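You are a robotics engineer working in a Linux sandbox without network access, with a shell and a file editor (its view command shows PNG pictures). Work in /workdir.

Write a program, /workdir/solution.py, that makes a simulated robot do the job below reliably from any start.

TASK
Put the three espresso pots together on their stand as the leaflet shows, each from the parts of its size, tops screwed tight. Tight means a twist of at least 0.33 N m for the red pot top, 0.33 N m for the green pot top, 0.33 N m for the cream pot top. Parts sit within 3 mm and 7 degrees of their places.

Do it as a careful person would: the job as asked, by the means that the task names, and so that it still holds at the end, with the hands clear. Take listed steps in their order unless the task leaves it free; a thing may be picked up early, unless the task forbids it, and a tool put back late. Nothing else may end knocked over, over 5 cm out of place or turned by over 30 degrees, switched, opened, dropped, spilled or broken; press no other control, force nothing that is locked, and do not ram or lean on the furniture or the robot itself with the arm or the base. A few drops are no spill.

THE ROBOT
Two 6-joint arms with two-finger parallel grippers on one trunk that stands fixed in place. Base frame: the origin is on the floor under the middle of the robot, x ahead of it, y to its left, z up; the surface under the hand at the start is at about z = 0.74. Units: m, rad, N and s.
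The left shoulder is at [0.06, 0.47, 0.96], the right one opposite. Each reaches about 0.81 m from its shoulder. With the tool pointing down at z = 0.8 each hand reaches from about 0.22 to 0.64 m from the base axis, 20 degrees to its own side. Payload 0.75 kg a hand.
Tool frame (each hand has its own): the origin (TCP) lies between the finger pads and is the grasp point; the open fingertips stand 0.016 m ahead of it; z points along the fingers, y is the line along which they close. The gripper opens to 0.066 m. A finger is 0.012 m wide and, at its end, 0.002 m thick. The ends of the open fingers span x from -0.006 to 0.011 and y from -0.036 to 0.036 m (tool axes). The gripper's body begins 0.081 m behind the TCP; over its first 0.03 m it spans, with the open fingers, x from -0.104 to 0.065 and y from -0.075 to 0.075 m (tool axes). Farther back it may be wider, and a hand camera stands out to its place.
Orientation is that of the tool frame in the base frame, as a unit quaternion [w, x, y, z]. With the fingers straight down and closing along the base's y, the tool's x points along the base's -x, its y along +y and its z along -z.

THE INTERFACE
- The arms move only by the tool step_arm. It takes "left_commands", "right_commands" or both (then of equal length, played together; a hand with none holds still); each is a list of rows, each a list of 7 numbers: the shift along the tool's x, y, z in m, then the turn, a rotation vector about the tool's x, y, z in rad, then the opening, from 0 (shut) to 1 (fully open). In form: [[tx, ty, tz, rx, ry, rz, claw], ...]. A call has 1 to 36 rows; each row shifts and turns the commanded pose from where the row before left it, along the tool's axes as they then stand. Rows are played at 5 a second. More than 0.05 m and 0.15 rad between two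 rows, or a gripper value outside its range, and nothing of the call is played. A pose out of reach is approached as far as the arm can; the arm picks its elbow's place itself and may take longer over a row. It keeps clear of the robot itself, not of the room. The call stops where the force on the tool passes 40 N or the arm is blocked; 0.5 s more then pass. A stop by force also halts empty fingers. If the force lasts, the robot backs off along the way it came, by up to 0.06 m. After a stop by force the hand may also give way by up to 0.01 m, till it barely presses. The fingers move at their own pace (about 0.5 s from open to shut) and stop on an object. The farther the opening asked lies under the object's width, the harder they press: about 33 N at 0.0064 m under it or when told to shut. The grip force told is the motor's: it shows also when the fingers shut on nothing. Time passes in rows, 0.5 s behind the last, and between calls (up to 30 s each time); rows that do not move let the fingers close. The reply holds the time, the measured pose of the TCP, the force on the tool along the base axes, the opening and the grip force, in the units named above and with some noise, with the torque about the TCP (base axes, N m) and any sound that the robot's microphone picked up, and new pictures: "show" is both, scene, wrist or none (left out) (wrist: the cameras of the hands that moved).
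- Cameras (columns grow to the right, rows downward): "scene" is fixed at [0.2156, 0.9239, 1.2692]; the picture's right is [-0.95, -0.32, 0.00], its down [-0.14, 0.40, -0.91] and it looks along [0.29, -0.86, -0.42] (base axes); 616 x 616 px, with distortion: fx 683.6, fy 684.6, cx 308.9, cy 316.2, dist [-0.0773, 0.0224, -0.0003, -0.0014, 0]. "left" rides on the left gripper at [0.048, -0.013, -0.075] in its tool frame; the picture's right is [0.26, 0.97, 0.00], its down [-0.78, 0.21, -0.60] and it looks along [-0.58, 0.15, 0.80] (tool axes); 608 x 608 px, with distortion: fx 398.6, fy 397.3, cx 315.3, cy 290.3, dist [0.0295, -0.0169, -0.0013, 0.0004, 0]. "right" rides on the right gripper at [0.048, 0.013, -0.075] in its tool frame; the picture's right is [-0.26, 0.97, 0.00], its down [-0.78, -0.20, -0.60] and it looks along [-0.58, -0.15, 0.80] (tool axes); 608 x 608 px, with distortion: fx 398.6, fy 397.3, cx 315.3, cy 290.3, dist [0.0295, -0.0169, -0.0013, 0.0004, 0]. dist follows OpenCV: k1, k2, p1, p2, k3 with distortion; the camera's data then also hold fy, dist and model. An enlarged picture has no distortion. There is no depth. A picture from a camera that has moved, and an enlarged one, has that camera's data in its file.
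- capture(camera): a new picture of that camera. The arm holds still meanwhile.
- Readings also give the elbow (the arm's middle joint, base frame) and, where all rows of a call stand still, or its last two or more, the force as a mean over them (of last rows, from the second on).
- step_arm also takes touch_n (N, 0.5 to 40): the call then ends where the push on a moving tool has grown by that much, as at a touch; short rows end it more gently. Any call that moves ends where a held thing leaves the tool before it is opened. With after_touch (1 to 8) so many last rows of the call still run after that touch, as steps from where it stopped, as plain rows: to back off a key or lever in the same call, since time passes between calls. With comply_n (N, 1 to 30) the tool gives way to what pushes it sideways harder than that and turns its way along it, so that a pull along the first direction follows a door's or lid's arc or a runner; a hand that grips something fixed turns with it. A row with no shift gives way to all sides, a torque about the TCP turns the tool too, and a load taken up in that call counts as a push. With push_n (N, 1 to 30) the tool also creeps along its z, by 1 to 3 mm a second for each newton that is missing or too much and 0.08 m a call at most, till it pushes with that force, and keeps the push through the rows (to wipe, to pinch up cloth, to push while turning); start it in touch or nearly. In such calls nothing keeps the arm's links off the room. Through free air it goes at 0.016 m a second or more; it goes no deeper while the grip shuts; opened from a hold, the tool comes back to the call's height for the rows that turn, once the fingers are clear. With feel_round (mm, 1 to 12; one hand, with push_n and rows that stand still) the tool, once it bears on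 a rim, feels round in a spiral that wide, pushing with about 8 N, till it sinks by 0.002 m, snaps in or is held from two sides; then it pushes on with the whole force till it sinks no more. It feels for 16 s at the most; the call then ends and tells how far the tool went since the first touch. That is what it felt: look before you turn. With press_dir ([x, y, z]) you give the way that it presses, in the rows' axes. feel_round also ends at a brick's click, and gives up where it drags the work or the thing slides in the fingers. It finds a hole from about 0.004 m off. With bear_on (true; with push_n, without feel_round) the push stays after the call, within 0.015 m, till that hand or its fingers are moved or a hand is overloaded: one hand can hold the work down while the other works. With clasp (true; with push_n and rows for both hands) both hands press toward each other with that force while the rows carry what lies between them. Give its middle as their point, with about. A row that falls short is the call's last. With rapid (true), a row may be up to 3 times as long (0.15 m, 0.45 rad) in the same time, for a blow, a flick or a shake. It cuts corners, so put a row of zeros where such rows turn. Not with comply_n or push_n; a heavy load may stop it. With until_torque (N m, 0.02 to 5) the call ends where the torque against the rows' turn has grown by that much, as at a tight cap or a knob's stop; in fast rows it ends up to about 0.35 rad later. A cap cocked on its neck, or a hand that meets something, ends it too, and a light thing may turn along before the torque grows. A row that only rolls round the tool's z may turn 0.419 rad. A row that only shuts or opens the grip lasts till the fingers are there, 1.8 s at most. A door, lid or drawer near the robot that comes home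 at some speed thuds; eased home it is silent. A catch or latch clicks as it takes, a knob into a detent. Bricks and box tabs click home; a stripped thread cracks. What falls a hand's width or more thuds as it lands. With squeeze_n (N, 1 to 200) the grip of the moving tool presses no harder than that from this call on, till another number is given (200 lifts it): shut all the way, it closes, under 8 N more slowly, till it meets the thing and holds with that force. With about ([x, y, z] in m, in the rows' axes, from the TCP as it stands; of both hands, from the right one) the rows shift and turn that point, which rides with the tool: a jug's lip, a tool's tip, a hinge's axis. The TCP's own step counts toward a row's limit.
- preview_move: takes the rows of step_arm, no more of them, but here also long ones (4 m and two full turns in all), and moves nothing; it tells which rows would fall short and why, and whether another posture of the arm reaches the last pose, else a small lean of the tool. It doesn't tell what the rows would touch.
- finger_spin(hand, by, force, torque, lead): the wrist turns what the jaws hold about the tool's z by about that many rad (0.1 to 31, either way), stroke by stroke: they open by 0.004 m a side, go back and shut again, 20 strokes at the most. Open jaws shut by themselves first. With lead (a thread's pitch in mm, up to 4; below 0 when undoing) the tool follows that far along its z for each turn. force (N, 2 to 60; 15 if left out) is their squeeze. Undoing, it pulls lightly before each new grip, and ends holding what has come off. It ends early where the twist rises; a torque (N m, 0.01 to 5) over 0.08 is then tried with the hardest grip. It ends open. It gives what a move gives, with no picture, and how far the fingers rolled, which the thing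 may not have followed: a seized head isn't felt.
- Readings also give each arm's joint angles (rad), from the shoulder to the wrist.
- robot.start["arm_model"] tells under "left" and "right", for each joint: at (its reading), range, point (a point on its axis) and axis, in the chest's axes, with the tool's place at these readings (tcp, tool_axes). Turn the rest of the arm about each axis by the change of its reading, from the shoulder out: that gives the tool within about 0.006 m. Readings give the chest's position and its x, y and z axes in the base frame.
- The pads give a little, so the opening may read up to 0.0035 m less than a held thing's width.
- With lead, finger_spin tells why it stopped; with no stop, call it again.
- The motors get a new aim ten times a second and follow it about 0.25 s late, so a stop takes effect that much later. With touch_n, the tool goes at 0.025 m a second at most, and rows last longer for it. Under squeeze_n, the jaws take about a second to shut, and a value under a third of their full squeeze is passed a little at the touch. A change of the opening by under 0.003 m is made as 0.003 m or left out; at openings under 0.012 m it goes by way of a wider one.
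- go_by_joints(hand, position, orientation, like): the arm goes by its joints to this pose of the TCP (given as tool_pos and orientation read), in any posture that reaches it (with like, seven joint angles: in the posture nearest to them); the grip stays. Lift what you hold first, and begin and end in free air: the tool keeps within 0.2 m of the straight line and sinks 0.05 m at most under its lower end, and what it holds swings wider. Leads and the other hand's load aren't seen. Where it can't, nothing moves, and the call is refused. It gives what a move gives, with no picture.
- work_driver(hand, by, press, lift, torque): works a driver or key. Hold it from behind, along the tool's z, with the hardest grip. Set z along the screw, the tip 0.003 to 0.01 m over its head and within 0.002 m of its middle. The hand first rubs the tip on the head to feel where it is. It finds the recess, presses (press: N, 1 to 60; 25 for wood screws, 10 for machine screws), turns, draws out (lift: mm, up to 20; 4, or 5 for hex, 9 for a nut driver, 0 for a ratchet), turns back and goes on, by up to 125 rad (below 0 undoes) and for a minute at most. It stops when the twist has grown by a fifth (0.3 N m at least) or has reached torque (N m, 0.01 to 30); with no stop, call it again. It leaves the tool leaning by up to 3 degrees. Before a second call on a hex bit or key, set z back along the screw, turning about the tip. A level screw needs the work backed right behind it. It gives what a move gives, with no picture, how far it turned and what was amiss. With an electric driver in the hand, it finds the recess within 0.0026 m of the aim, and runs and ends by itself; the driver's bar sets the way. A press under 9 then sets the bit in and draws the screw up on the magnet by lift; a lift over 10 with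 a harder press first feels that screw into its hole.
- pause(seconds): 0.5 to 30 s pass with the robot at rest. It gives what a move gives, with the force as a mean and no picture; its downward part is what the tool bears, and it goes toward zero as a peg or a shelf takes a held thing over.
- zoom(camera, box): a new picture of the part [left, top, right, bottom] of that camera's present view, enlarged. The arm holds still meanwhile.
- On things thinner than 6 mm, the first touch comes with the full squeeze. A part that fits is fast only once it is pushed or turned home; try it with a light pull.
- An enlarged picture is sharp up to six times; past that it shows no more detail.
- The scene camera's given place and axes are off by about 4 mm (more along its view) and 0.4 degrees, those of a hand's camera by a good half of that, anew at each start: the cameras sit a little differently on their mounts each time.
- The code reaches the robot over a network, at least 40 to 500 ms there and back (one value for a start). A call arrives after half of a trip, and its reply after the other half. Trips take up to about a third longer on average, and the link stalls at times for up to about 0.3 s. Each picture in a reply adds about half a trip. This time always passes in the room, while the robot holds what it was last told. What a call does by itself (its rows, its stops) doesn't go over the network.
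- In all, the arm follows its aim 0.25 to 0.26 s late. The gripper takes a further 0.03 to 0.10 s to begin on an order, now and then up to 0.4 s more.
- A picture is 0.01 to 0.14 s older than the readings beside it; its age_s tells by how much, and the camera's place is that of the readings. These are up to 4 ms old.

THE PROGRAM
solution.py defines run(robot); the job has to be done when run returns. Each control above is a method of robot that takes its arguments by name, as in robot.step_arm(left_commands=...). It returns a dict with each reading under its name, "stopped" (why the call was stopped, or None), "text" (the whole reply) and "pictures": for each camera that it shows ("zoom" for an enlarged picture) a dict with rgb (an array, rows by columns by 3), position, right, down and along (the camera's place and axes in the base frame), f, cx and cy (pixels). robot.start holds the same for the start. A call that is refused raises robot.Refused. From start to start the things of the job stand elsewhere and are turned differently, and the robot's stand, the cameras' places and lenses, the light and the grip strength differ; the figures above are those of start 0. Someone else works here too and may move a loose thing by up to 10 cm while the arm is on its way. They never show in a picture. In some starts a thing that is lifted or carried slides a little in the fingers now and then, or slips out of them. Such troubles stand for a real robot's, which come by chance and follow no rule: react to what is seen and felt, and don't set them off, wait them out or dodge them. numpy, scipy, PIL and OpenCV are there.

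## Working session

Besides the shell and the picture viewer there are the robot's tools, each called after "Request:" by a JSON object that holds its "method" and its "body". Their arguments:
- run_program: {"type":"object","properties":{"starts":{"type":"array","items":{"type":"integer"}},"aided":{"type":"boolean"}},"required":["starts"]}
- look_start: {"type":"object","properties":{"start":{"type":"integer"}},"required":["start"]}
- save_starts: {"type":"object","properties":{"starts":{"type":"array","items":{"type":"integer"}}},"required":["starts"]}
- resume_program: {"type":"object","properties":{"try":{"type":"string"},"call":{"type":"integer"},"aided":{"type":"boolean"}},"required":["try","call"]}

Start 0 reads:
time_s: 0.0
left_tool_pos: [0.2906, -0.0002, 1.0469]
left_orientation: [-0.003, 0.001, 1.0, 0.006]
left_force: [-0.2, 1.5, -1.8]
left_wrist_torque: [-0.08, -0.06, -0.02]
left_opening: 0.0659
left_grasp_force: 0.0
left_joint angles: [1.115, 0.731, 0.0, 0.489, 0.0, 1.936, 1.114]
left_elbow: [0.1679, 0.25, 1.144]
right_tool_pos: [0.4398, -0.3578, 0.98]
right_orientation: [-0.004, 0.0, 1.0, -0.001]
right_force: [-0.5, -0.1, -0.4]
right_wrist_torque: [0.04, -0.01, -0.03]
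right_opening: 0.0659
right_grasp_force: 0.0
right_joint angles: [0.288, 0.155, 0.0, 1.644, 0.0, 1.351, 0.286]
right_elbow: [0.1609, -0.4399, 1.2469]
chest position: [-0.0, 0.0, 0.9601]
chest axes: [[1.0, 0.0, 0.0], [0.0, 1.0, 0.0], [0.0, 0.0, 1.0]]
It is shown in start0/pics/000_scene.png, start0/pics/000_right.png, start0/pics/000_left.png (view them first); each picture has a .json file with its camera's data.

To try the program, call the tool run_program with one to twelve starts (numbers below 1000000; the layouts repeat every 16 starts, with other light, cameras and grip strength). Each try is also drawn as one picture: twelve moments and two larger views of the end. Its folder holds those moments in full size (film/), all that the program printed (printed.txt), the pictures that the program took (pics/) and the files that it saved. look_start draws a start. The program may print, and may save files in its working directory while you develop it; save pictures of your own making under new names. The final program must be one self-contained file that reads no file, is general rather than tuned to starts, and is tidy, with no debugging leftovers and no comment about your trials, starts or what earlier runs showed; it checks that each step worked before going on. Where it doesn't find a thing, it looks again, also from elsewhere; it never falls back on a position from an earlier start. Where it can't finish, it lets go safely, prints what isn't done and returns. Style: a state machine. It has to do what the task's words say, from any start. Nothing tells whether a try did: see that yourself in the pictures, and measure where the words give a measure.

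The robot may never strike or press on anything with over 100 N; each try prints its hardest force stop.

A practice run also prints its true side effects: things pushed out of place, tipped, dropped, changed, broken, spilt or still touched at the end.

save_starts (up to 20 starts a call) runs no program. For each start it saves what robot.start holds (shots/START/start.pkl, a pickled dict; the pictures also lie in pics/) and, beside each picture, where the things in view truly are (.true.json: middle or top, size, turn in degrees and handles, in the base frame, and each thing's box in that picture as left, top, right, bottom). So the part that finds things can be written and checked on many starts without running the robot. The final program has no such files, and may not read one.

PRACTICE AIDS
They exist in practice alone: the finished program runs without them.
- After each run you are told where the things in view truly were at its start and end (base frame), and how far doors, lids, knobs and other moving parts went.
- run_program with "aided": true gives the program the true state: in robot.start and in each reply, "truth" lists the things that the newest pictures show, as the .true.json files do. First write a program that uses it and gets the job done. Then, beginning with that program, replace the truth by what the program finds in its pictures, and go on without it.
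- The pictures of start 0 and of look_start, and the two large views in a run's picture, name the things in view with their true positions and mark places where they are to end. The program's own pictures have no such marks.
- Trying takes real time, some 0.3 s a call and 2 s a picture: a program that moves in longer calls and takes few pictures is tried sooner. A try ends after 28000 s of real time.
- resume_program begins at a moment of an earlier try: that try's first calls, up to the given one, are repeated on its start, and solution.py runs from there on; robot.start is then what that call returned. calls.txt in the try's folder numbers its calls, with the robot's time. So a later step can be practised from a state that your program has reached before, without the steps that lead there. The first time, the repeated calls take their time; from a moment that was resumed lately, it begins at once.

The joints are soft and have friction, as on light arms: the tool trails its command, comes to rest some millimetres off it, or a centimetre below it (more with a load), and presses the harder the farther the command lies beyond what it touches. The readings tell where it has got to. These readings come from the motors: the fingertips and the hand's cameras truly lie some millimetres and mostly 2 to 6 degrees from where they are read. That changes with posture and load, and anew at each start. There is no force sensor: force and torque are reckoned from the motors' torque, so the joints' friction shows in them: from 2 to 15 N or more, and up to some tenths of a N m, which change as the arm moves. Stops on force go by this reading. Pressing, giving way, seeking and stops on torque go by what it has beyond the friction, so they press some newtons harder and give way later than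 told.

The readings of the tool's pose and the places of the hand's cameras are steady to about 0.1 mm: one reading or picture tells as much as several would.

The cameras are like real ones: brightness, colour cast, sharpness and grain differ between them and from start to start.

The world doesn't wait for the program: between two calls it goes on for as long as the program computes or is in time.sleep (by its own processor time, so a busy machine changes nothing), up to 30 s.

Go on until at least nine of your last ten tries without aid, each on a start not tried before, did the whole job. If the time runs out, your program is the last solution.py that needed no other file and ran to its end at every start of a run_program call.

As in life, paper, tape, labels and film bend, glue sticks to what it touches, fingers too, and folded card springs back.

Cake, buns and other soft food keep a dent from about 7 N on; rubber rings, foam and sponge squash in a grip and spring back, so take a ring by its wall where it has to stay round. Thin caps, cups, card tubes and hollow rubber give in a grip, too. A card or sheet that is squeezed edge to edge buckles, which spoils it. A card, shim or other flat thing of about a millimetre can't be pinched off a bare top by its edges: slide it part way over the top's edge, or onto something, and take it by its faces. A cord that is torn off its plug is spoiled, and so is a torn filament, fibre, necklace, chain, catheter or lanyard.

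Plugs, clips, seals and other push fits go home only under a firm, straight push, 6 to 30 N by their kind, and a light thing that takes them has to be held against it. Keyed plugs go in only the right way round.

```bash
cd /workdir; ls -laR . | head -50; cat start0/pics/*.json; nproc; free -g; python3 -c "import sys,cv2,scipy,numpy;print(sys.version,cv2.__version__,scipy.__version__,numpy.__version__)"; pip list 2>/dev/null
```

```text
.:
total 16
drwxr-xr-x  4 agent agent 4096 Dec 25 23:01 .
drwxr-xr-x 22 root  root  4096 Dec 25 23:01 ..
drwxr-xr-x  2 agent agent 4096 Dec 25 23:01 pics
drwxr-xr-x  3 agent agent 4096 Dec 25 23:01 start0

./pics:
total 8
drwxr-xr-x 2 agent agent 4096 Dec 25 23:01 .
drwxr-xr-x 4 agent agent 4096 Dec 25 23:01 ..

./start0:
total 12
drwxr-xr-x 3 agent agent 4096 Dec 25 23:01 .
drwxr-xr-x 4 agent agent 4096 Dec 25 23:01 ..
drwxr-xr-x 2 agent agent 4096 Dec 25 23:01 pics

./start0/pics:
total 1636
drwxr-xr-x 2 agent agent   4096 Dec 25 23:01 .
drwxr-xr-x 3 agent agent   4096 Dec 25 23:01 ..
-rw-r--r-- 1 agent agent    277 Jan  1  1970 000_left.json
-rw-r--r-- 1 agent agent 468772 Jan  1  1970 000_left.png
-rw-r--r-- 1 agent agent    279 Jan  1  1970 000_right.json
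-rw-r--r-- 1 agent agent 559622 Jan  1  1970 000_right.png
-rw-r--r-- 1 agent agent    277 Jan  1  1970 000_scene.json
-rw-r--r-- 1 agent agent 620378 Jan  1  1970 000_scene.png
{"position": [0.2429, -0.0132, 1.1225], "right": [-0.2537, 0.9672, 0.0156], "down": [0.7795, 0.1949, 0.5953], "along": [0.5726, 0.1633, -0.8034], "f": 398.6, "cx": 315.3, "cy": 290.3, "fy": 397.3, "dist": [0.0295, -0.0169, -0.0013, 0.0004, 0], "model": "radial", "age_s": 0.02}{"position": [0.393, -0.3441, 1.0553], "right": [0.2565, 0.9666, -0.0024], "down": [0.7796, -0.2054, 0.5917], "along": [0.5714, -0.1536, -0.8062], "f": 398.6, "cx": 315.3, "cy": 290.3, "fy": 397.3, "dist": [0.0295, -0.0169, -0.0013, 0.0004, 0], "model": "radial", "age_s": 0.014}{"position": [0.2156, 0.9239, 1.2692], "right": [-0.9468, -0.3217, 0.0], "down": [-0.135, 0.3974, -0.9077], "along": [0.292, -0.8594, -0.4197], "f": 683.6, "cx": 308.9, "cy": 316.2, "fy": 684.6, "dist": [-0.0773, 0.0224, -0.0003, -0.0014, 0], "model": "radial", "age_s": 0.044}2
               total        used        free      shared  buff/cache   available
Mem:               3           0           3           0           0           3
Swap:              0           0           0
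3.13.15 (main, Aug  5 2026, 12:25:43) [GCC 15.3.0] 4.12.0 1.16.1 2.3.5
```

View /workdir/start0/pics/000_scene.png

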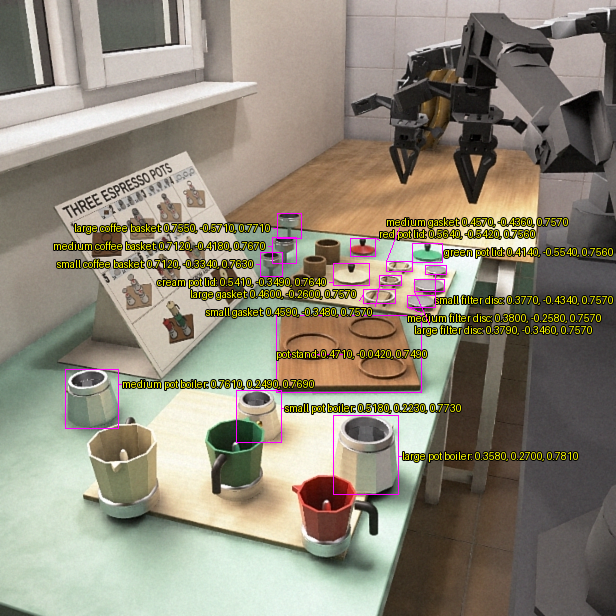

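View /workdir/start0/pics/000_left.png

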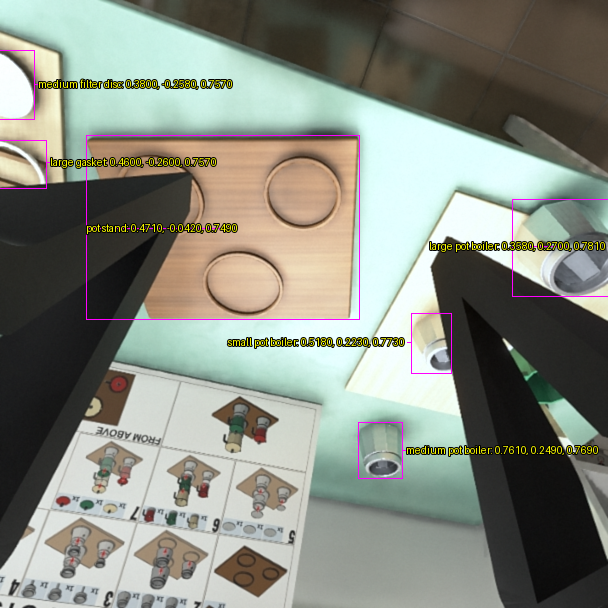

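View /workdir/start0/pics/000_right.png

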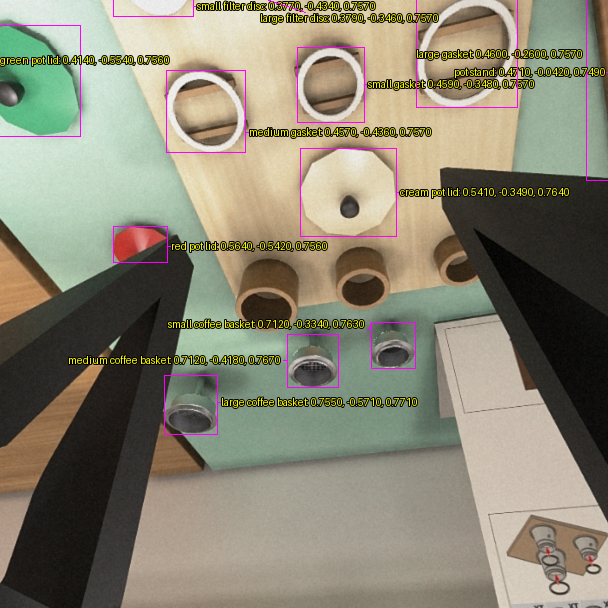

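Request:
{"method": "save_starts", "body": {"starts": [0,1,2,3,4,5,6,7,8,9,10,11,12,13,14,15]}}

```text
shots/0: start.pkl, pics/000_scene.true.json, pics/000_right.true.json, pics/000_left.true.json
shots/1: start.pkl, pics/000_scene.true.json, pics/000_right.true.json, pics/000_left.true.json
shots/2: start.pkl, pics/000_scene.true.json, pics/000_right.true.json, pics/000_left.true.json
shots/3: start.pkl, pics/000_scene.true.json, pics/000_right.true.json, pics/000_left.true.json
shots/4: start.pkl, pics/000_scene.true.json, pics/000_right.true.json, pics/000_left.true.json
shots/5: start.pkl, pics/000_scene.true.json, pics/000_right.true.json, pics/000_left.true.json
shots/6: start.pkl, pics/000_scene.true.json, pics/000_right.true.json, pics/000_left.true.json
shots/7: start.pkl, pics/000_scene.true.json, pics/000_right.true.json, pics/000_left.true.json
shots/8: start.pkl, pics/000_scene.true.json, pics/000_right.true.json, pics/000_left.true.json
shots/9: start.pkl, pics/000_scene.true.json, pics/000_right.true.json, pics/000_left.true.json
shots/10: start.pkl, pics/000_scene.true.json, pics/000_right.true.json, pics/000_left.true.json
shots/11: start.pkl, pics/000_scene.true.json, pics/000_right.true.json, pics/000_left.true.json
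shots/12: start.pkl, pics/000_scene.true.json, pics/000_right.true.json, pics/000_left.true.json
shots/13: start.pkl, pics/000_scene.true.json, pics/000_right.true.json, pics/000_left.true.json
shots/14: start.pkl, pics/000_scene.true.json, pics/000_right.true.json, pics/000_left.true.json
shots/15: start.pkl, pics/000_scene.true.json, pics/000_right.true.json, pics/000_left.true.json
```

```bash
cd /workdir; ls -R shots/0; cat shots/0/pics/000_scene.true.json; echo; python3 -c "
import pickle
s=pickle.load(open('shots/0/start.pkl','rb'))
for k,v in s.items():
    if k=='pictures':
        for c,p in v.items(): print(c,{a:(b if a!='rgb' else b.shape) for a,b in p.items()})
    else: print(k,v)
"
```

```text
shots/0:
pics
start.pkl

shots/0/pics:
000_left.json
000_left.png
000_left.true.json
000_right.json
000_right.png
000_right.true.json
000_scene.json
000_scene.png
000_scene.true.json
{"time_s": 0.0, "things": [{"name": "pot stand", "centre": [0.471, -0.042, 0.749], "size": [0.25, 0.217, 0.018], "yaw": -71.0, "tilt": 0, "foot_top_z": [0.74, 0.758], "box": [276, 315, 421, 392]}, {"name": "small pot boiler", "centre": [0.518, 0.223, 0.773], "size": [0.061, 0.064, 0.05], "yaw": -152.0, "tilt": 0, "foot_top_z": [0.748, 0.798], "box": [236, 390, 281, 442]}, {"name": "small coffee basket", "centre": [0.712, -0.334, 0.763], "size": [0.044, 0.044, 0.046], "yaw": -54.0, "tilt": 0, "foot_top_z": [0.74, 0.786], "box": [260, 252, 282, 276]}, {"name": "small gasket", "centre": [0.459, -0.348, 0.757], "size": [0.045, 0.045, 0.004], "yaw": -91.0, "tilt": 0, "foot_top_z": [0.755, 0.758], "box": [379, 275, 401, 285]}, {"name": "small filter disc", "centre": [0.377, -0.434, 0.757], "size": [0.045, 0.045, 0.004], "yaw": -91.0, "tilt": 0, "foot_top_z": [0.755, 0.759], "box": [425, 265,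 446, 274]}, {"name": "red pot lid", "centre": [0.564, -0.542, 0.756], "size": [0.062, 0.059, 0.033], "yaw": -92.0, "tilt": 0, "foot_top_z": [0.74, 0.773], "box": [350, 238, 375, 256]}, {"name": "medium pot boiler", "centre": [0.761, 0.249, 0.769], "size": [0.068, 0.072, 0.058], "yaw": 99.0, "tilt": 0, "foot_top_z": [0.74, 0.798], "box": [65, 369, 118, 428]}, {"name": "medium coffee basket", "centre": [0.712, -0.418, 0.767], "size": [0.052, 0.052, 0.054], "yaw": 77.0, "tilt": 0, "foot_top_z": [0.74, 0.794], "box": [272, 237, 296, 263]}, {"name": "medium gasket", "centre": [0.457, -0.436, 0.757], "size": [0.053, 0.053, 0.004], "yaw": -91.0, "tilt": 0, "foot_top_z": [0.755, 0.758], "box": [386, 261, 412, 271]}, {"name": "medium filter disc", "centre": [0.38, -0.258, 0.757], "size": [0.053, 0.053, 0.004], "yaw": -91.0, "tilt": 0, "foot_top_z": [0.755, 0.759], "box": [407, 295, 435, 307]}, {"name": "green pot lid", "centre": [0.414, -0.554, 0.756], "size": [0.07, 0.067, 0.033], "yaw": 140.0, "tilt": 0, "foot_top_z": [0.74, 0.773], "box": [412, 243, 442, 262]}, {"name": "large pot boiler", "centre": [0.358, 0.27, 0.781], "size": [0.076, 0.08, 0.066], "yaw": -4.0, "tilt": 0, "foot_top_z": [0.748, 0.814], "box": [333, 415, 398, 494]}, {"name": "large coffee basket", "centre": [0.755, -0.571, 0.771], "size": [0.06, 0.06, 0.062], "yaw": 111.0, "tilt": 0, "foot_top_z": [0.74, 0.802], "box": [277, 213, 301, 238]}, {"name": "large gasket", "centre": [0.46, -0.26, 0.757], "size": [0.061, 0.061, 0.004], "yaw": -91.0, "tilt": 0, "foot_top_z": [0.755, 0.758], "box": [363, 289, 395, 303]}, {"name": "large filter disc", "centre": [0.379, -0.346, 0.757], "size": [0.061, 0.061, 0.004], "yaw": -91.0, "tilt": 0, "foot_top_z": [0.755, 0.759], "box": [414, 279, 444, 291]}, {"name": "cream pot lid",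 "centre": [0.541, -0.349, 0.764], "size": [0.078, 0.074, 0.033], "yaw": -91.0, "tilt": 0, "foot_top_z": [0.748, 0.781], "box": [333, 263, 369, 285]}]}
stopped None
text time_s: 0.0
left_tool_pos: [0.2906, -0.0002, 1.0469]
left_orientation: [-0.003, 0.001, 1.0, 0.006]
left_force: [-0.2, 1.5, -1.8]
left_wrist_torque: [-0.08, -0.06, -0.02]
left_opening: 0.0659
left_grasp_force: 0.0
left_joint angles: [1.115, 0.731, 0.0, 0.489, 0.0, 1.936, 1.114]
left_elbow: [0.1679, 0.25, 1.144]
right_tool_pos: [0.4398, -0.3578, 0.98]
right_orientation: [-0.004, 0.0, 1.0, -0.001]
right_force: [-0.5, -0.1, -0.4]
right_wrist_torque: [0.04, -0.01, -0.03]
right_opening: 0.0659
right_grasp_force: 0.0
right_joint angles: [0.288, 0.155, 0.0, 1.644, 0.0, 1.351, 0.286]
right_elbow: [0.1609, -0.4399, 1.2469]
chest position: [-0.0, 0.0, 0.9601]
chest axes: [[1.0, 0.0, 0.0], [0.0, 1.0, 0.0], [0.0, 0.0, 1.0]]
time_s 0.0
left_tool_pos [0.2906, -0.0002, 1.0469]
left_orientation [-0.003, 0.001, 1.0, 0.006]
left_force [-0.2, 1.5, -1.8]
left_wrist_torque [-0.08, -0.06, -0.02]
left_opening 0.0659
left_grasp_force 0.0
left_joint angles [1.115, 0.731, 0.0, 0.489, 0.0, 1.936, 1.114]
left_elbow [0.1679, 0.25, 1.144]
right_tool_pos [0.4398, -0.3578, 0.98]
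right_orientation [-0.004, 0.0, 1.0, -0.001]
right_force [-0.5, -0.1, -0.4]
right_wrist_torque [0.04, -0.01, -0.03]
right_opening 0.0659
right_grasp_force 0.0
right_joint angles [0.288, 0.155, 0.0, 1.644, 0.0, 1.351, 0.286]
right_elbow [0.1609, -0.4399, 1.2469]
chest position [-0.0, 0.0, 0.9601]
chest axes [[1.0, 0.0, 0.0], [0.0, 1.0, 0.0], [0.0, 0.0, 1.0]]
scene {'position': array([0.2156, 0.9239, 1.2692]), 'right': array([-0.9468, -0.3217,  0.    ]), 'down': array([-0.135 ,  0.3974, -0.9077]), 'along': array([ 0.292 , -0.8594, -0.4197]), 'f': 683.6, 'cx': 308.9, 'cy': 316.2, 'fy': 684.6, 'dist': array([-0.0773,  0.0224, -0.0003, -0.0014,  0.    ]), 'model': 'radial', 'age_s': 0.044, 'rgb': (616, 616, 3)}
right {'position': array([ 0.393 , -0.3441,  1.0553]), 'right': array([ 0.2565,  0.9666, -0.0024]), 'down': array([ 0.7796, -0.2054,  0.5917]), 'along': array([ 0.5714, -0.1536, -0.8062]), 'f': 398.6, 'cx': 315.3, 'cy': 290.3, 'fy': 397.3, 'dist': array([ 0.0295, -0.0169, -0.0013,  0.0004,  0.    ]), 'model': 'radial', 'age_s': 0.014, 'rgb': (608, 608, 3)}
left {'position': array([ 0.2429, -0.0132,  1.1225]), 'right': array([-0.2537,  0.9672,  0.0156]), 'down': array([0.7795, 0.1949, 0.5953]), 'along': array([ 0.5726,  0.1633, -0.8034]), 'f': 398.6, 'cx': 315.3, 'cy': 290.3, 'fy': 397.3, 'dist': array([ 0.0295, -0.0169, -0.0013,  0.0004,  0.    ]), 'model': 'radial', 'age_s': 0.02, 'rgb': (608, 608, 3)}
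arm_model {'left': {'at': [1.11544, 0.73094, 0.0, 0.48939, -0.00035, 1.9354, 1.113], 'range': [[-3.05433, 3.05433], [-1.81514, 1.22173], [0.0, 0.0], [0.03491, 3.10669], [-3.05433, 3.05433], [-1.8326, 2.19911], [-3.05433, 3.05433]], 'point': [[0.06, 0.47, -0.048], [0.06, 0.47, 0.0], [0.06, 0.47, 0.0], [0.1676, 0.2503, 0.1836], [0.2502, 0.0816, 0.2523], [0.2915, -0.0027, 0.2867], [0.2909, -0.0014, 0.1819]], 'axis': [[0.0, 0.0, -1.0], [0.8981, 0.4398, 0.0], [0.0, 0.0, 0.0], [0.8981, 0.4398, 0.0], [-0.413, 0.8435, -0.3434], [0.8981, 0.4399, 0.0003], [0.0059, -0.0127, 0.9999]], 'slides': [False, False, False, False, False, False, False], 'tcp': [0.2904, -0.0002, 0.0869], 'tool_axes': [[-1.0, 0.0015, 0.0052], [0.0016, 0.9999, 0.0127], [-0.0051, 0.0127, -0.9999]]}, 'right': {'at': [0.28746, 0.15464, 0.0, 1.6434, -0.00017, 1.35123, 0.28658], 'range': [[-3.05433, 3.05433], [-1.81514, 1.22173], [0.0, 0.0], [0.03491, 3.10669], [-3.05433, 3.05433], [-1.8326, 2.19911], [-3.05433, 3.05433]], 'point': [[0.06, -0.47, -0.0481], [0.06, -0.47, 0.0], [0.06, -0.47, 0.0], [0.1608, -0.4402, 0.2872], [0.3476, -0.3849, 0.2422], [0.441, -0.3573, 0.2196], [0.4403, -0.3576, 0.1149]], 'axis': [[0.0, 0.0, 1.0], [-0.2836, 0.9589, 0.0], [0.0, 0.0, 0.0], [-0.2836, 0.9589, 0.0], [0.9343, 0.2763, -0.2254], [-0.2836, 0.9589, -0.0002], [-0.0074, -0.0024, -1.0]], 'slides': [False, False, False, False, False, False, False], 'tcp': [0.4396, -0.3578, 0.0199], 'tool_axes': [[-1.0, -0.0001, 0.0066], [-0.0001, 1.0, -0.0024], [-0.0066, -0.0024, -1.0]]}}
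```

```bash
cd /workdir; mkdir -p v; python3 -c "
import pickle, numpy as np
from PIL import Image
for g in range(4):
    im=Image.new('RGB',(616*2,616*2))
    for i in range(4):
        s=pickle.load(open(f'shots/{g*4+i}/start.pkl','rb'))
        im.paste(Image.fromarray(s['scene']['rgb']),(616*(i%2),616*(i//2)))
    im.save(f'v/scenes{g}.png')
"
python3 -c "
import json
for i in range(16):
    names={}
    for c in ['scene','left','right']:
        for t in json.load(open(f'/workdir/shots/{i}/pics/000_{c}.true.json'))['things']:
            names[t['name']]=t
    print(i,len(names), [n for n in names if 'top' in n or 'leaf' in n])
    if i<2: 
        for n,t in names.items(): print('   ',t)
"
```

```text
0 16 []
    {'name': 'pot stand', 'centre': [0.471, -0.042, 0.749], 'size': [0.25, 0.217, 0.018], 'yaw': -71.0, 'tilt': 0, 'foot_top_z': [0.74, 0.758], 'box': [586, -34, 640, 180]}
    {'name': 'small pot boiler', 'centre': [0.518, 0.223, 0.773], 'size': [0.061, 0.064, 0.05], 'yaw': -152.0, 'tilt': 0, 'foot_top_z': [0.748, 0.798]}
    {'name': 'small coffee basket', 'centre': [0.712, -0.334, 0.763], 'size': [0.044, 0.044, 0.046], 'yaw': -54.0, 'tilt': 0, 'foot_top_z': [0.74, 0.786], 'box': [371, 322, 415, 368]}
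    {'name': 'small gasket', 'centre': [0.459, -0.348, 0.757], 'size': [0.045, 0.045, 0.004], 'yaw': -91.0, 'tilt': 0, 'foot_top_z': [0.755, 0.758], 'box': [297, 47, 364, 122]}
    {'name': 'small filter disc', 'centre': [0.377, -0.434, 0.757], 'size': [0.045, 0.045, 0.004], 'yaw': -91.0, 'tilt': 0, 'foot_top_z': [0.755, 0.759], 'box': [113, -34, 193, 16]}
    {'name': 'red pot lid', 'centre': [0.564, -0.542, 0.756], 'size': [0.062, 0.059, 0.033], 'yaw': -92.0, 'tilt': 0, 'foot_top_z': [0.74, 0.773], 'box': [113, 226, 167, 262]}
    {'name': 'medium pot boiler', 'centre': [0.761, 0.249, 0.769], 'size': [0.068, 0.072, 0.058], 'yaw': 99.0, 'tilt': 0, 'foot_top_z': [0.74, 0.798]}
    {'name': 'medium coffee basket', 'centre': [0.712, -0.418, 0.767], 'size': [0.052, 0.052, 0.054], 'yaw': 77.0, 'tilt': 0, 'foot_top_z': [0.74, 0.794], 'box': [287, 334, 338, 387]}
    {'name': 'medium gasket', 'centre': [0.457, -0.436, 0.757], 'size': [0.053, 0.053, 0.004], 'yaw': -91.0, 'tilt': 0, 'foot_top_z': [0.755, 0.758], 'box': [166, 70, 245, 152]}
    {'name': 'medium filter disc', 'centre': [0.38, -0.258, 0.757], 'size': [0.053, 0.053, 0.004], 'yaw': -91.0, 'tilt': 0, 'foot_top_z': [0.755, 0.759]}
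    {'name': 'green pot lid', 'centre': [0.414, -0.554, 0.756], 'size': [0.07, 0.067, 0.033], 'yaw': 140.0, 'tilt': 0, 'foot_top_z': [0.74, 0.773], 'box': [-9, 25, 80, 136]}
    {'name': 'large pot boiler', 'centre': [0.358, 0.27, 0.781], 'size': [0.076, 0.08, 0.066], 'yaw': -4.0, 'tilt': 0, 'foot_top_z': [0.748, 0.814]}
    {'name': 'large coffee basket', 'centre': [0.755, -0.571, 0.771], 'size': [0.06, 0.06, 0.062], 'yaw': 111.0, 'tilt': 0, 'foot_top_z': [0.74, 0.802], 'box': [164, 375, 217, 434]}
    {'name': 'large gasket', 'centre': [0.46, -0.26, 0.757], 'size': [0.061, 0.061, 0.004], 'yaw': -91.0, 'tilt': 0, 'foot_top_z': [0.755, 0.758], 'box': [416, -4, 517, 107]}
    {'name': 'large filter disc', 'centre': [0.379, -0.346, 0.757], 'size': [0.061, 0.061, 0.004], 'yaw': -91.0, 'tilt': 0, 'foot_top_z': [0.755, 0.759], 'box': [260, -34, 350, -3]}
    {'name': 'cream pot lid', 'centre': [0.541, -0.349, 0.764], 'size': [0.078, 0.074, 0.033], 'yaw': -91.0, 'tilt': 0, 'foot_top_z': [0.748, 0.781], 'box': [300, 148, 396, 236]}
1 16 []
    {'name': 'pot stand', 'centre': [0.419, 0.131, 0.749], 'size': [0.25, 0.217, 0.018], 'yaw': -86.0, 'tilt': 0, 'foot_top_z': [0.74, 0.758], 'box': [597, -34, 640, 170]}
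    {'name': 'small pot boiler', 'centre': [0.452, 0.428, 0.773], 'size': [0.061, 0.064, 0.05], 'yaw': -165.0, 'tilt': 0, 'foot_top_z': [0.748, 0.798]}
    {'name': 'small coffee basket', 'centre': [0.583, -0.025, 0.763], 'size': [0.044, 0.044, 0.046], 'yaw': -112.0, 'tilt': 0, 'foot_top_z': [0.74, 0.786]}
    {'name': 'small gasket', 'centre': [0.408, -0.16, 0.757], 'size': [0.045, 0.045, 0.004], 'yaw': -90.0, 'tilt': 0, 'foot_top_z': [0.755, 0.758], 'box': [372, 87, 429, 148]}
    {'name': 'small filter disc', 'centre': [0.328, -0.248, 0.757], 'size': [0.045, 0.045, 0.004], 'yaw': -90.0, 'tilt': 0, 'foot_top_z': [0.755, 0.759], 'box': [237, -18, 301, 59]}
    {'name': 'red pot lid', 'centre': [0.49, -0.072, 0.764], 'size': [0.062, 0.059, 0.033], 'yaw': -90.0, 'tilt': 0, 'foot_top_z': [0.748, 0.781], 'box': [503, 160, 529, 165]}
    {'name': 'medium pot boiler', 'centre': [0.555, 0.395, 0.777], 'size': [0.068, 0.072, 0.058], 'yaw': -90.0, 'tilt': 0, 'foot_top_z': [0.748, 0.806]}
    {'name': 'medium coffee basket', 'centre': [0.542, -0.332, 0.767], 'size': [0.052, 0.052, 0.054], 'yaw': 104.0, 'tilt': 0, 'foot_top_z': [0.74, 0.794], 'box': [209, 268, 262, 319]}
    {'name': 'medium gasket', 'centre': [0.408, -0.248, 0.757], 'size': [0.053, 0.053, 0.004], 'yaw': -90.0, 'tilt': 0, 'foot_top_z': [0.755, 0.758], 'box': [261, 102, 325, 169]}
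    {'name': 'medium filter disc', 'centre': [0.328, -0.072, 0.757], 'size': [0.053, 0.053, 0.004], 'yaw': -90.0, 'tilt': 0, 'foot_top_z': [0.755, 0.759], 'box': [490, -34, 574, 15]}
    {'name': 'green pot lid', 'centre': [0.698, -0.132, 0.756], 'size': [0.07, 0.067, 0.033], 'yaw': 84.0, 'tilt': 0, 'foot_top_z': [0.74, 0.773], 'box': [405, 333, 461, 373]}
    {'name': 'large pot boiler', 'centre': [0.296, 0.357, 0.781], 'size': [0.076, 0.08, 0.066], 'yaw': 41.0, 'tilt': 0, 'foot_top_z': [0.748, 0.814]}
    {'name': 'large coffee basket', 'centre': [0.451, -0.35, 0.771], 'size': [0.06, 0.06, 0.062], 'yaw': -92.0, 'tilt': 0, 'foot_top_z': [0.74, 0.802], 'box': [144, 188, 217, 254]}
    {'name': 'large gasket', 'centre': [0.408, -0.072, 0.757], 'size': [0.061, 0.061, 0.004], 'yaw': -90.0, 'tilt': 0, 'foot_top_z': [0.755, 0.758], 'box': [474, 51, 560, 139]}
    {'name': 'large filter disc', 'centre': [0.328, -0.16, 0.757], 'size': [0.061, 0.061, 0.004], 'yaw': -90.0, 'tilt': 0, 'foot_top_z': [0.755, 0.759], 'box': [350, -34, 442, 48]}
    {'name': 'cream pot lid', 'centre': [0.49, -0.16, 0.764], 'size': [0.078, 0.074, 0.033], 'yaw': -90.0, 'tilt': 0, 'foot_top_z': [0.748, 0.781], 'box': [363, 169, 446, 246]}
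2 16 []
3 16 []
4 16 []
5 16 []
6 16 []
7 16 []
8 16 []
9 16 []
10 16 []
11 16 []
12 16 []
13 16 []
14 16 []
15 16 []Traceback (most recent call last):
  File "<string>", line 8, in <module>
    im.paste(Image.fromarray(s['scene']['rgb']),(616*(i%2),616*(i//2)))
                             ~^^^^^^^^^
KeyError: 'scene'
```

View /workdir/v/scenes0.png

```text
The path /workdir/v/scenes0.png does not exist. Please provide a valid path.
```

```bash
cd /workdir; mkdir -p v; python3 -c "
import pickle, numpy as np
from PIL import Image
for g in range(4):
    im=Image.new('RGB',(616*2,616*2))
    for i in range(4):
        s=pickle.load(open(f'shots/{g*4+i}/start.pkl','rb'))
        im.paste(Image.fromarray(s['pictures']['scene']['rgb']),(616*(i%2),616*(i//2)))
    im.save(f'v/scenes{g}.png')
for i in range(16):
    s=pickle.load(open(f'shots/{i}/start.pkl','rb'))
    p=s['pictures']['scene']
    print(i,p['position'],p['along'],p['f'],s['left_tool_pos'],s['right_tool_pos'], s['left_orientation'], s['right_orientation'])
"
```

```text
0 [0.2156 0.9239 1.2692] [ 0.292  -0.8594 -0.4197] 683.6 [0.2906, -0.0002, 1.0469] [0.4398, -0.3578, 0.98] [-0.003, 0.001, 1.0, 0.006] [-0.004, 0.0, 1.0, -0.001]
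1 [0.0705 1.0253 1.2623] [ 0.3694 -0.8348 -0.4083] 533.7 [0.3409, 0.0979, 0.9966] [0.36, -0.2136, 1.0247] [-0.003, 0.0, 1.0, 0.005] [-0.004, -0.001, 1.0, -0.003]
2 [0.0113 0.9403 1.2548] [ 0.3922 -0.8188 -0.4192] 534.2 [0.3495, 0.0592, 1.0102] [0.434, -0.3819, 1.0344] [-0.003, 0.0, 1.0, 0.006] [-0.006, -0.001, 1.0, -0.002]
3 [-0.0142  0.838   1.2117] [ 0.4883 -0.7823 -0.3867] 441.5 [0.2895, -0.0043, 0.9955] [0.4148, -0.3805, 0.9925] [-0.004, 0.001, 1.0, 0.008] [-0.005, -0.002, 1.0, -0.001]
4 [ 0.1612 -1.0444  1.1204] [ 0.3747  0.8819 -0.2863] 544.1 [0.2887, -0.0238, 0.9955] [0.3018, -0.3861, 1.0078] [-0.003, 0.001, 1.0, 0.007] [-0.004, 0.003, 1.0, -0.002]
5 [0.0827 0.9854 1.1326] [ 0.3783 -0.875  -0.3021] 614.1 [0.2757, 0.09, 1.0568] [0.3519, -0.2269, 1.062] [-0.004, -0.001, 1.0, 0.005] [-0.004, 0.0, 1.0, -0.004]
6 [ 0.0385 -1.4286  1.2356] [ 0.3631  0.8876 -0.2835] 767.9 [0.2892, -0.0169, 0.9508] [0.303, -0.4147, 1.0134] [-0.003, 0.0, 1.0, 0.007] [-0.003, -0.001, 1.0, -0.002]
7 [-0.0246  0.9174  1.3144] [ 0.462  -0.7588 -0.4591] 570.3 [0.2855, 0.0531, 1.0463] [0.3184, -0.1549, 1.0281] [-0.003, 0.001, 1.0, 0.006] [-0.004, -0.001, 1.0, -0.005]
8 [ 0.2546 -1.041   1.155 ] [ 0.2474  0.8907 -0.3813] 517.1 [0.3525, 0.0282, 0.9939] [0.3506, -0.3957, 0.9837] [-0.005, 0.001, 1.0, 0.007] [-0.005, -0.001, 1.0, -0.002]
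9 [ 0.475  -1.0283  1.1817] [ 0.0377  0.9312 -0.3626] 471.1 [0.3436, 0.0858, 0.9901] [0.359, -0.2147, 1.0632] [-0.004, 0.0, 1.0, 0.005] [-0.004, 0.0, 1.0, -0.003]
10 [0.1519 0.8224 1.0788] [ 0.3793 -0.8955 -0.233 ] 540.3 [0.2864, -0.0417, 0.9484] [0.2769, -0.3476, 1.0067] [-0.003, 0.0, 1.0, 0.008] [-0.002, 0.001, 1.0, -0.002]
11 [0.1136 0.9081 1.2193] [ 0.3835 -0.8292 -0.4065] 599.4 [0.2837, 0.0618, 1.0721] [0.42, -0.2827, 1.0256] [-0.003, -0.001, 1.0, 0.005] [-0.006, -0.001, 1.0, -0.003]
12 [ 0.0148 -0.952   1.2609] [ 0.4801  0.7406 -0.4701] 585.1 [0.3522, 0.0381, 1.0171] [0.354, -0.3706, 1.0224] [-0.004, 0.001, 1.0, 0.007] [-0.004, -0.001, 1.0, -0.003]
13 [0.1855 0.9141 1.0647] [ 0.2892 -0.9241 -0.2499] 554.1 [0.2889, 0.023, 1.058] [0.3665, -0.3086, 1.0827] [-0.002, 0.001, 1.0, 0.005] [-0.004, -0.002, 1.0, -0.003]
14 [0.3428 0.8923 1.3438] [ 0.1691 -0.8356 -0.5226] 579.7 [0.2877, -0.0301, 0.9491] [0.3677, -0.4627, 1.079] [-0.003, 0.001, 1.0, 0.008] [-0.004, -0.001, 1.0, 0.0]
15 [-0.532   1.4598  1.5718] [ 0.5044 -0.7607 -0.4086] 767.9 [0.2849, 0.0554, 1.0459] [0.3333, -0.3028, 1.047] [-0.003, 0.0, 1.0, 0.006] [-0.003, -0.001, 1.0, -0.002]
```

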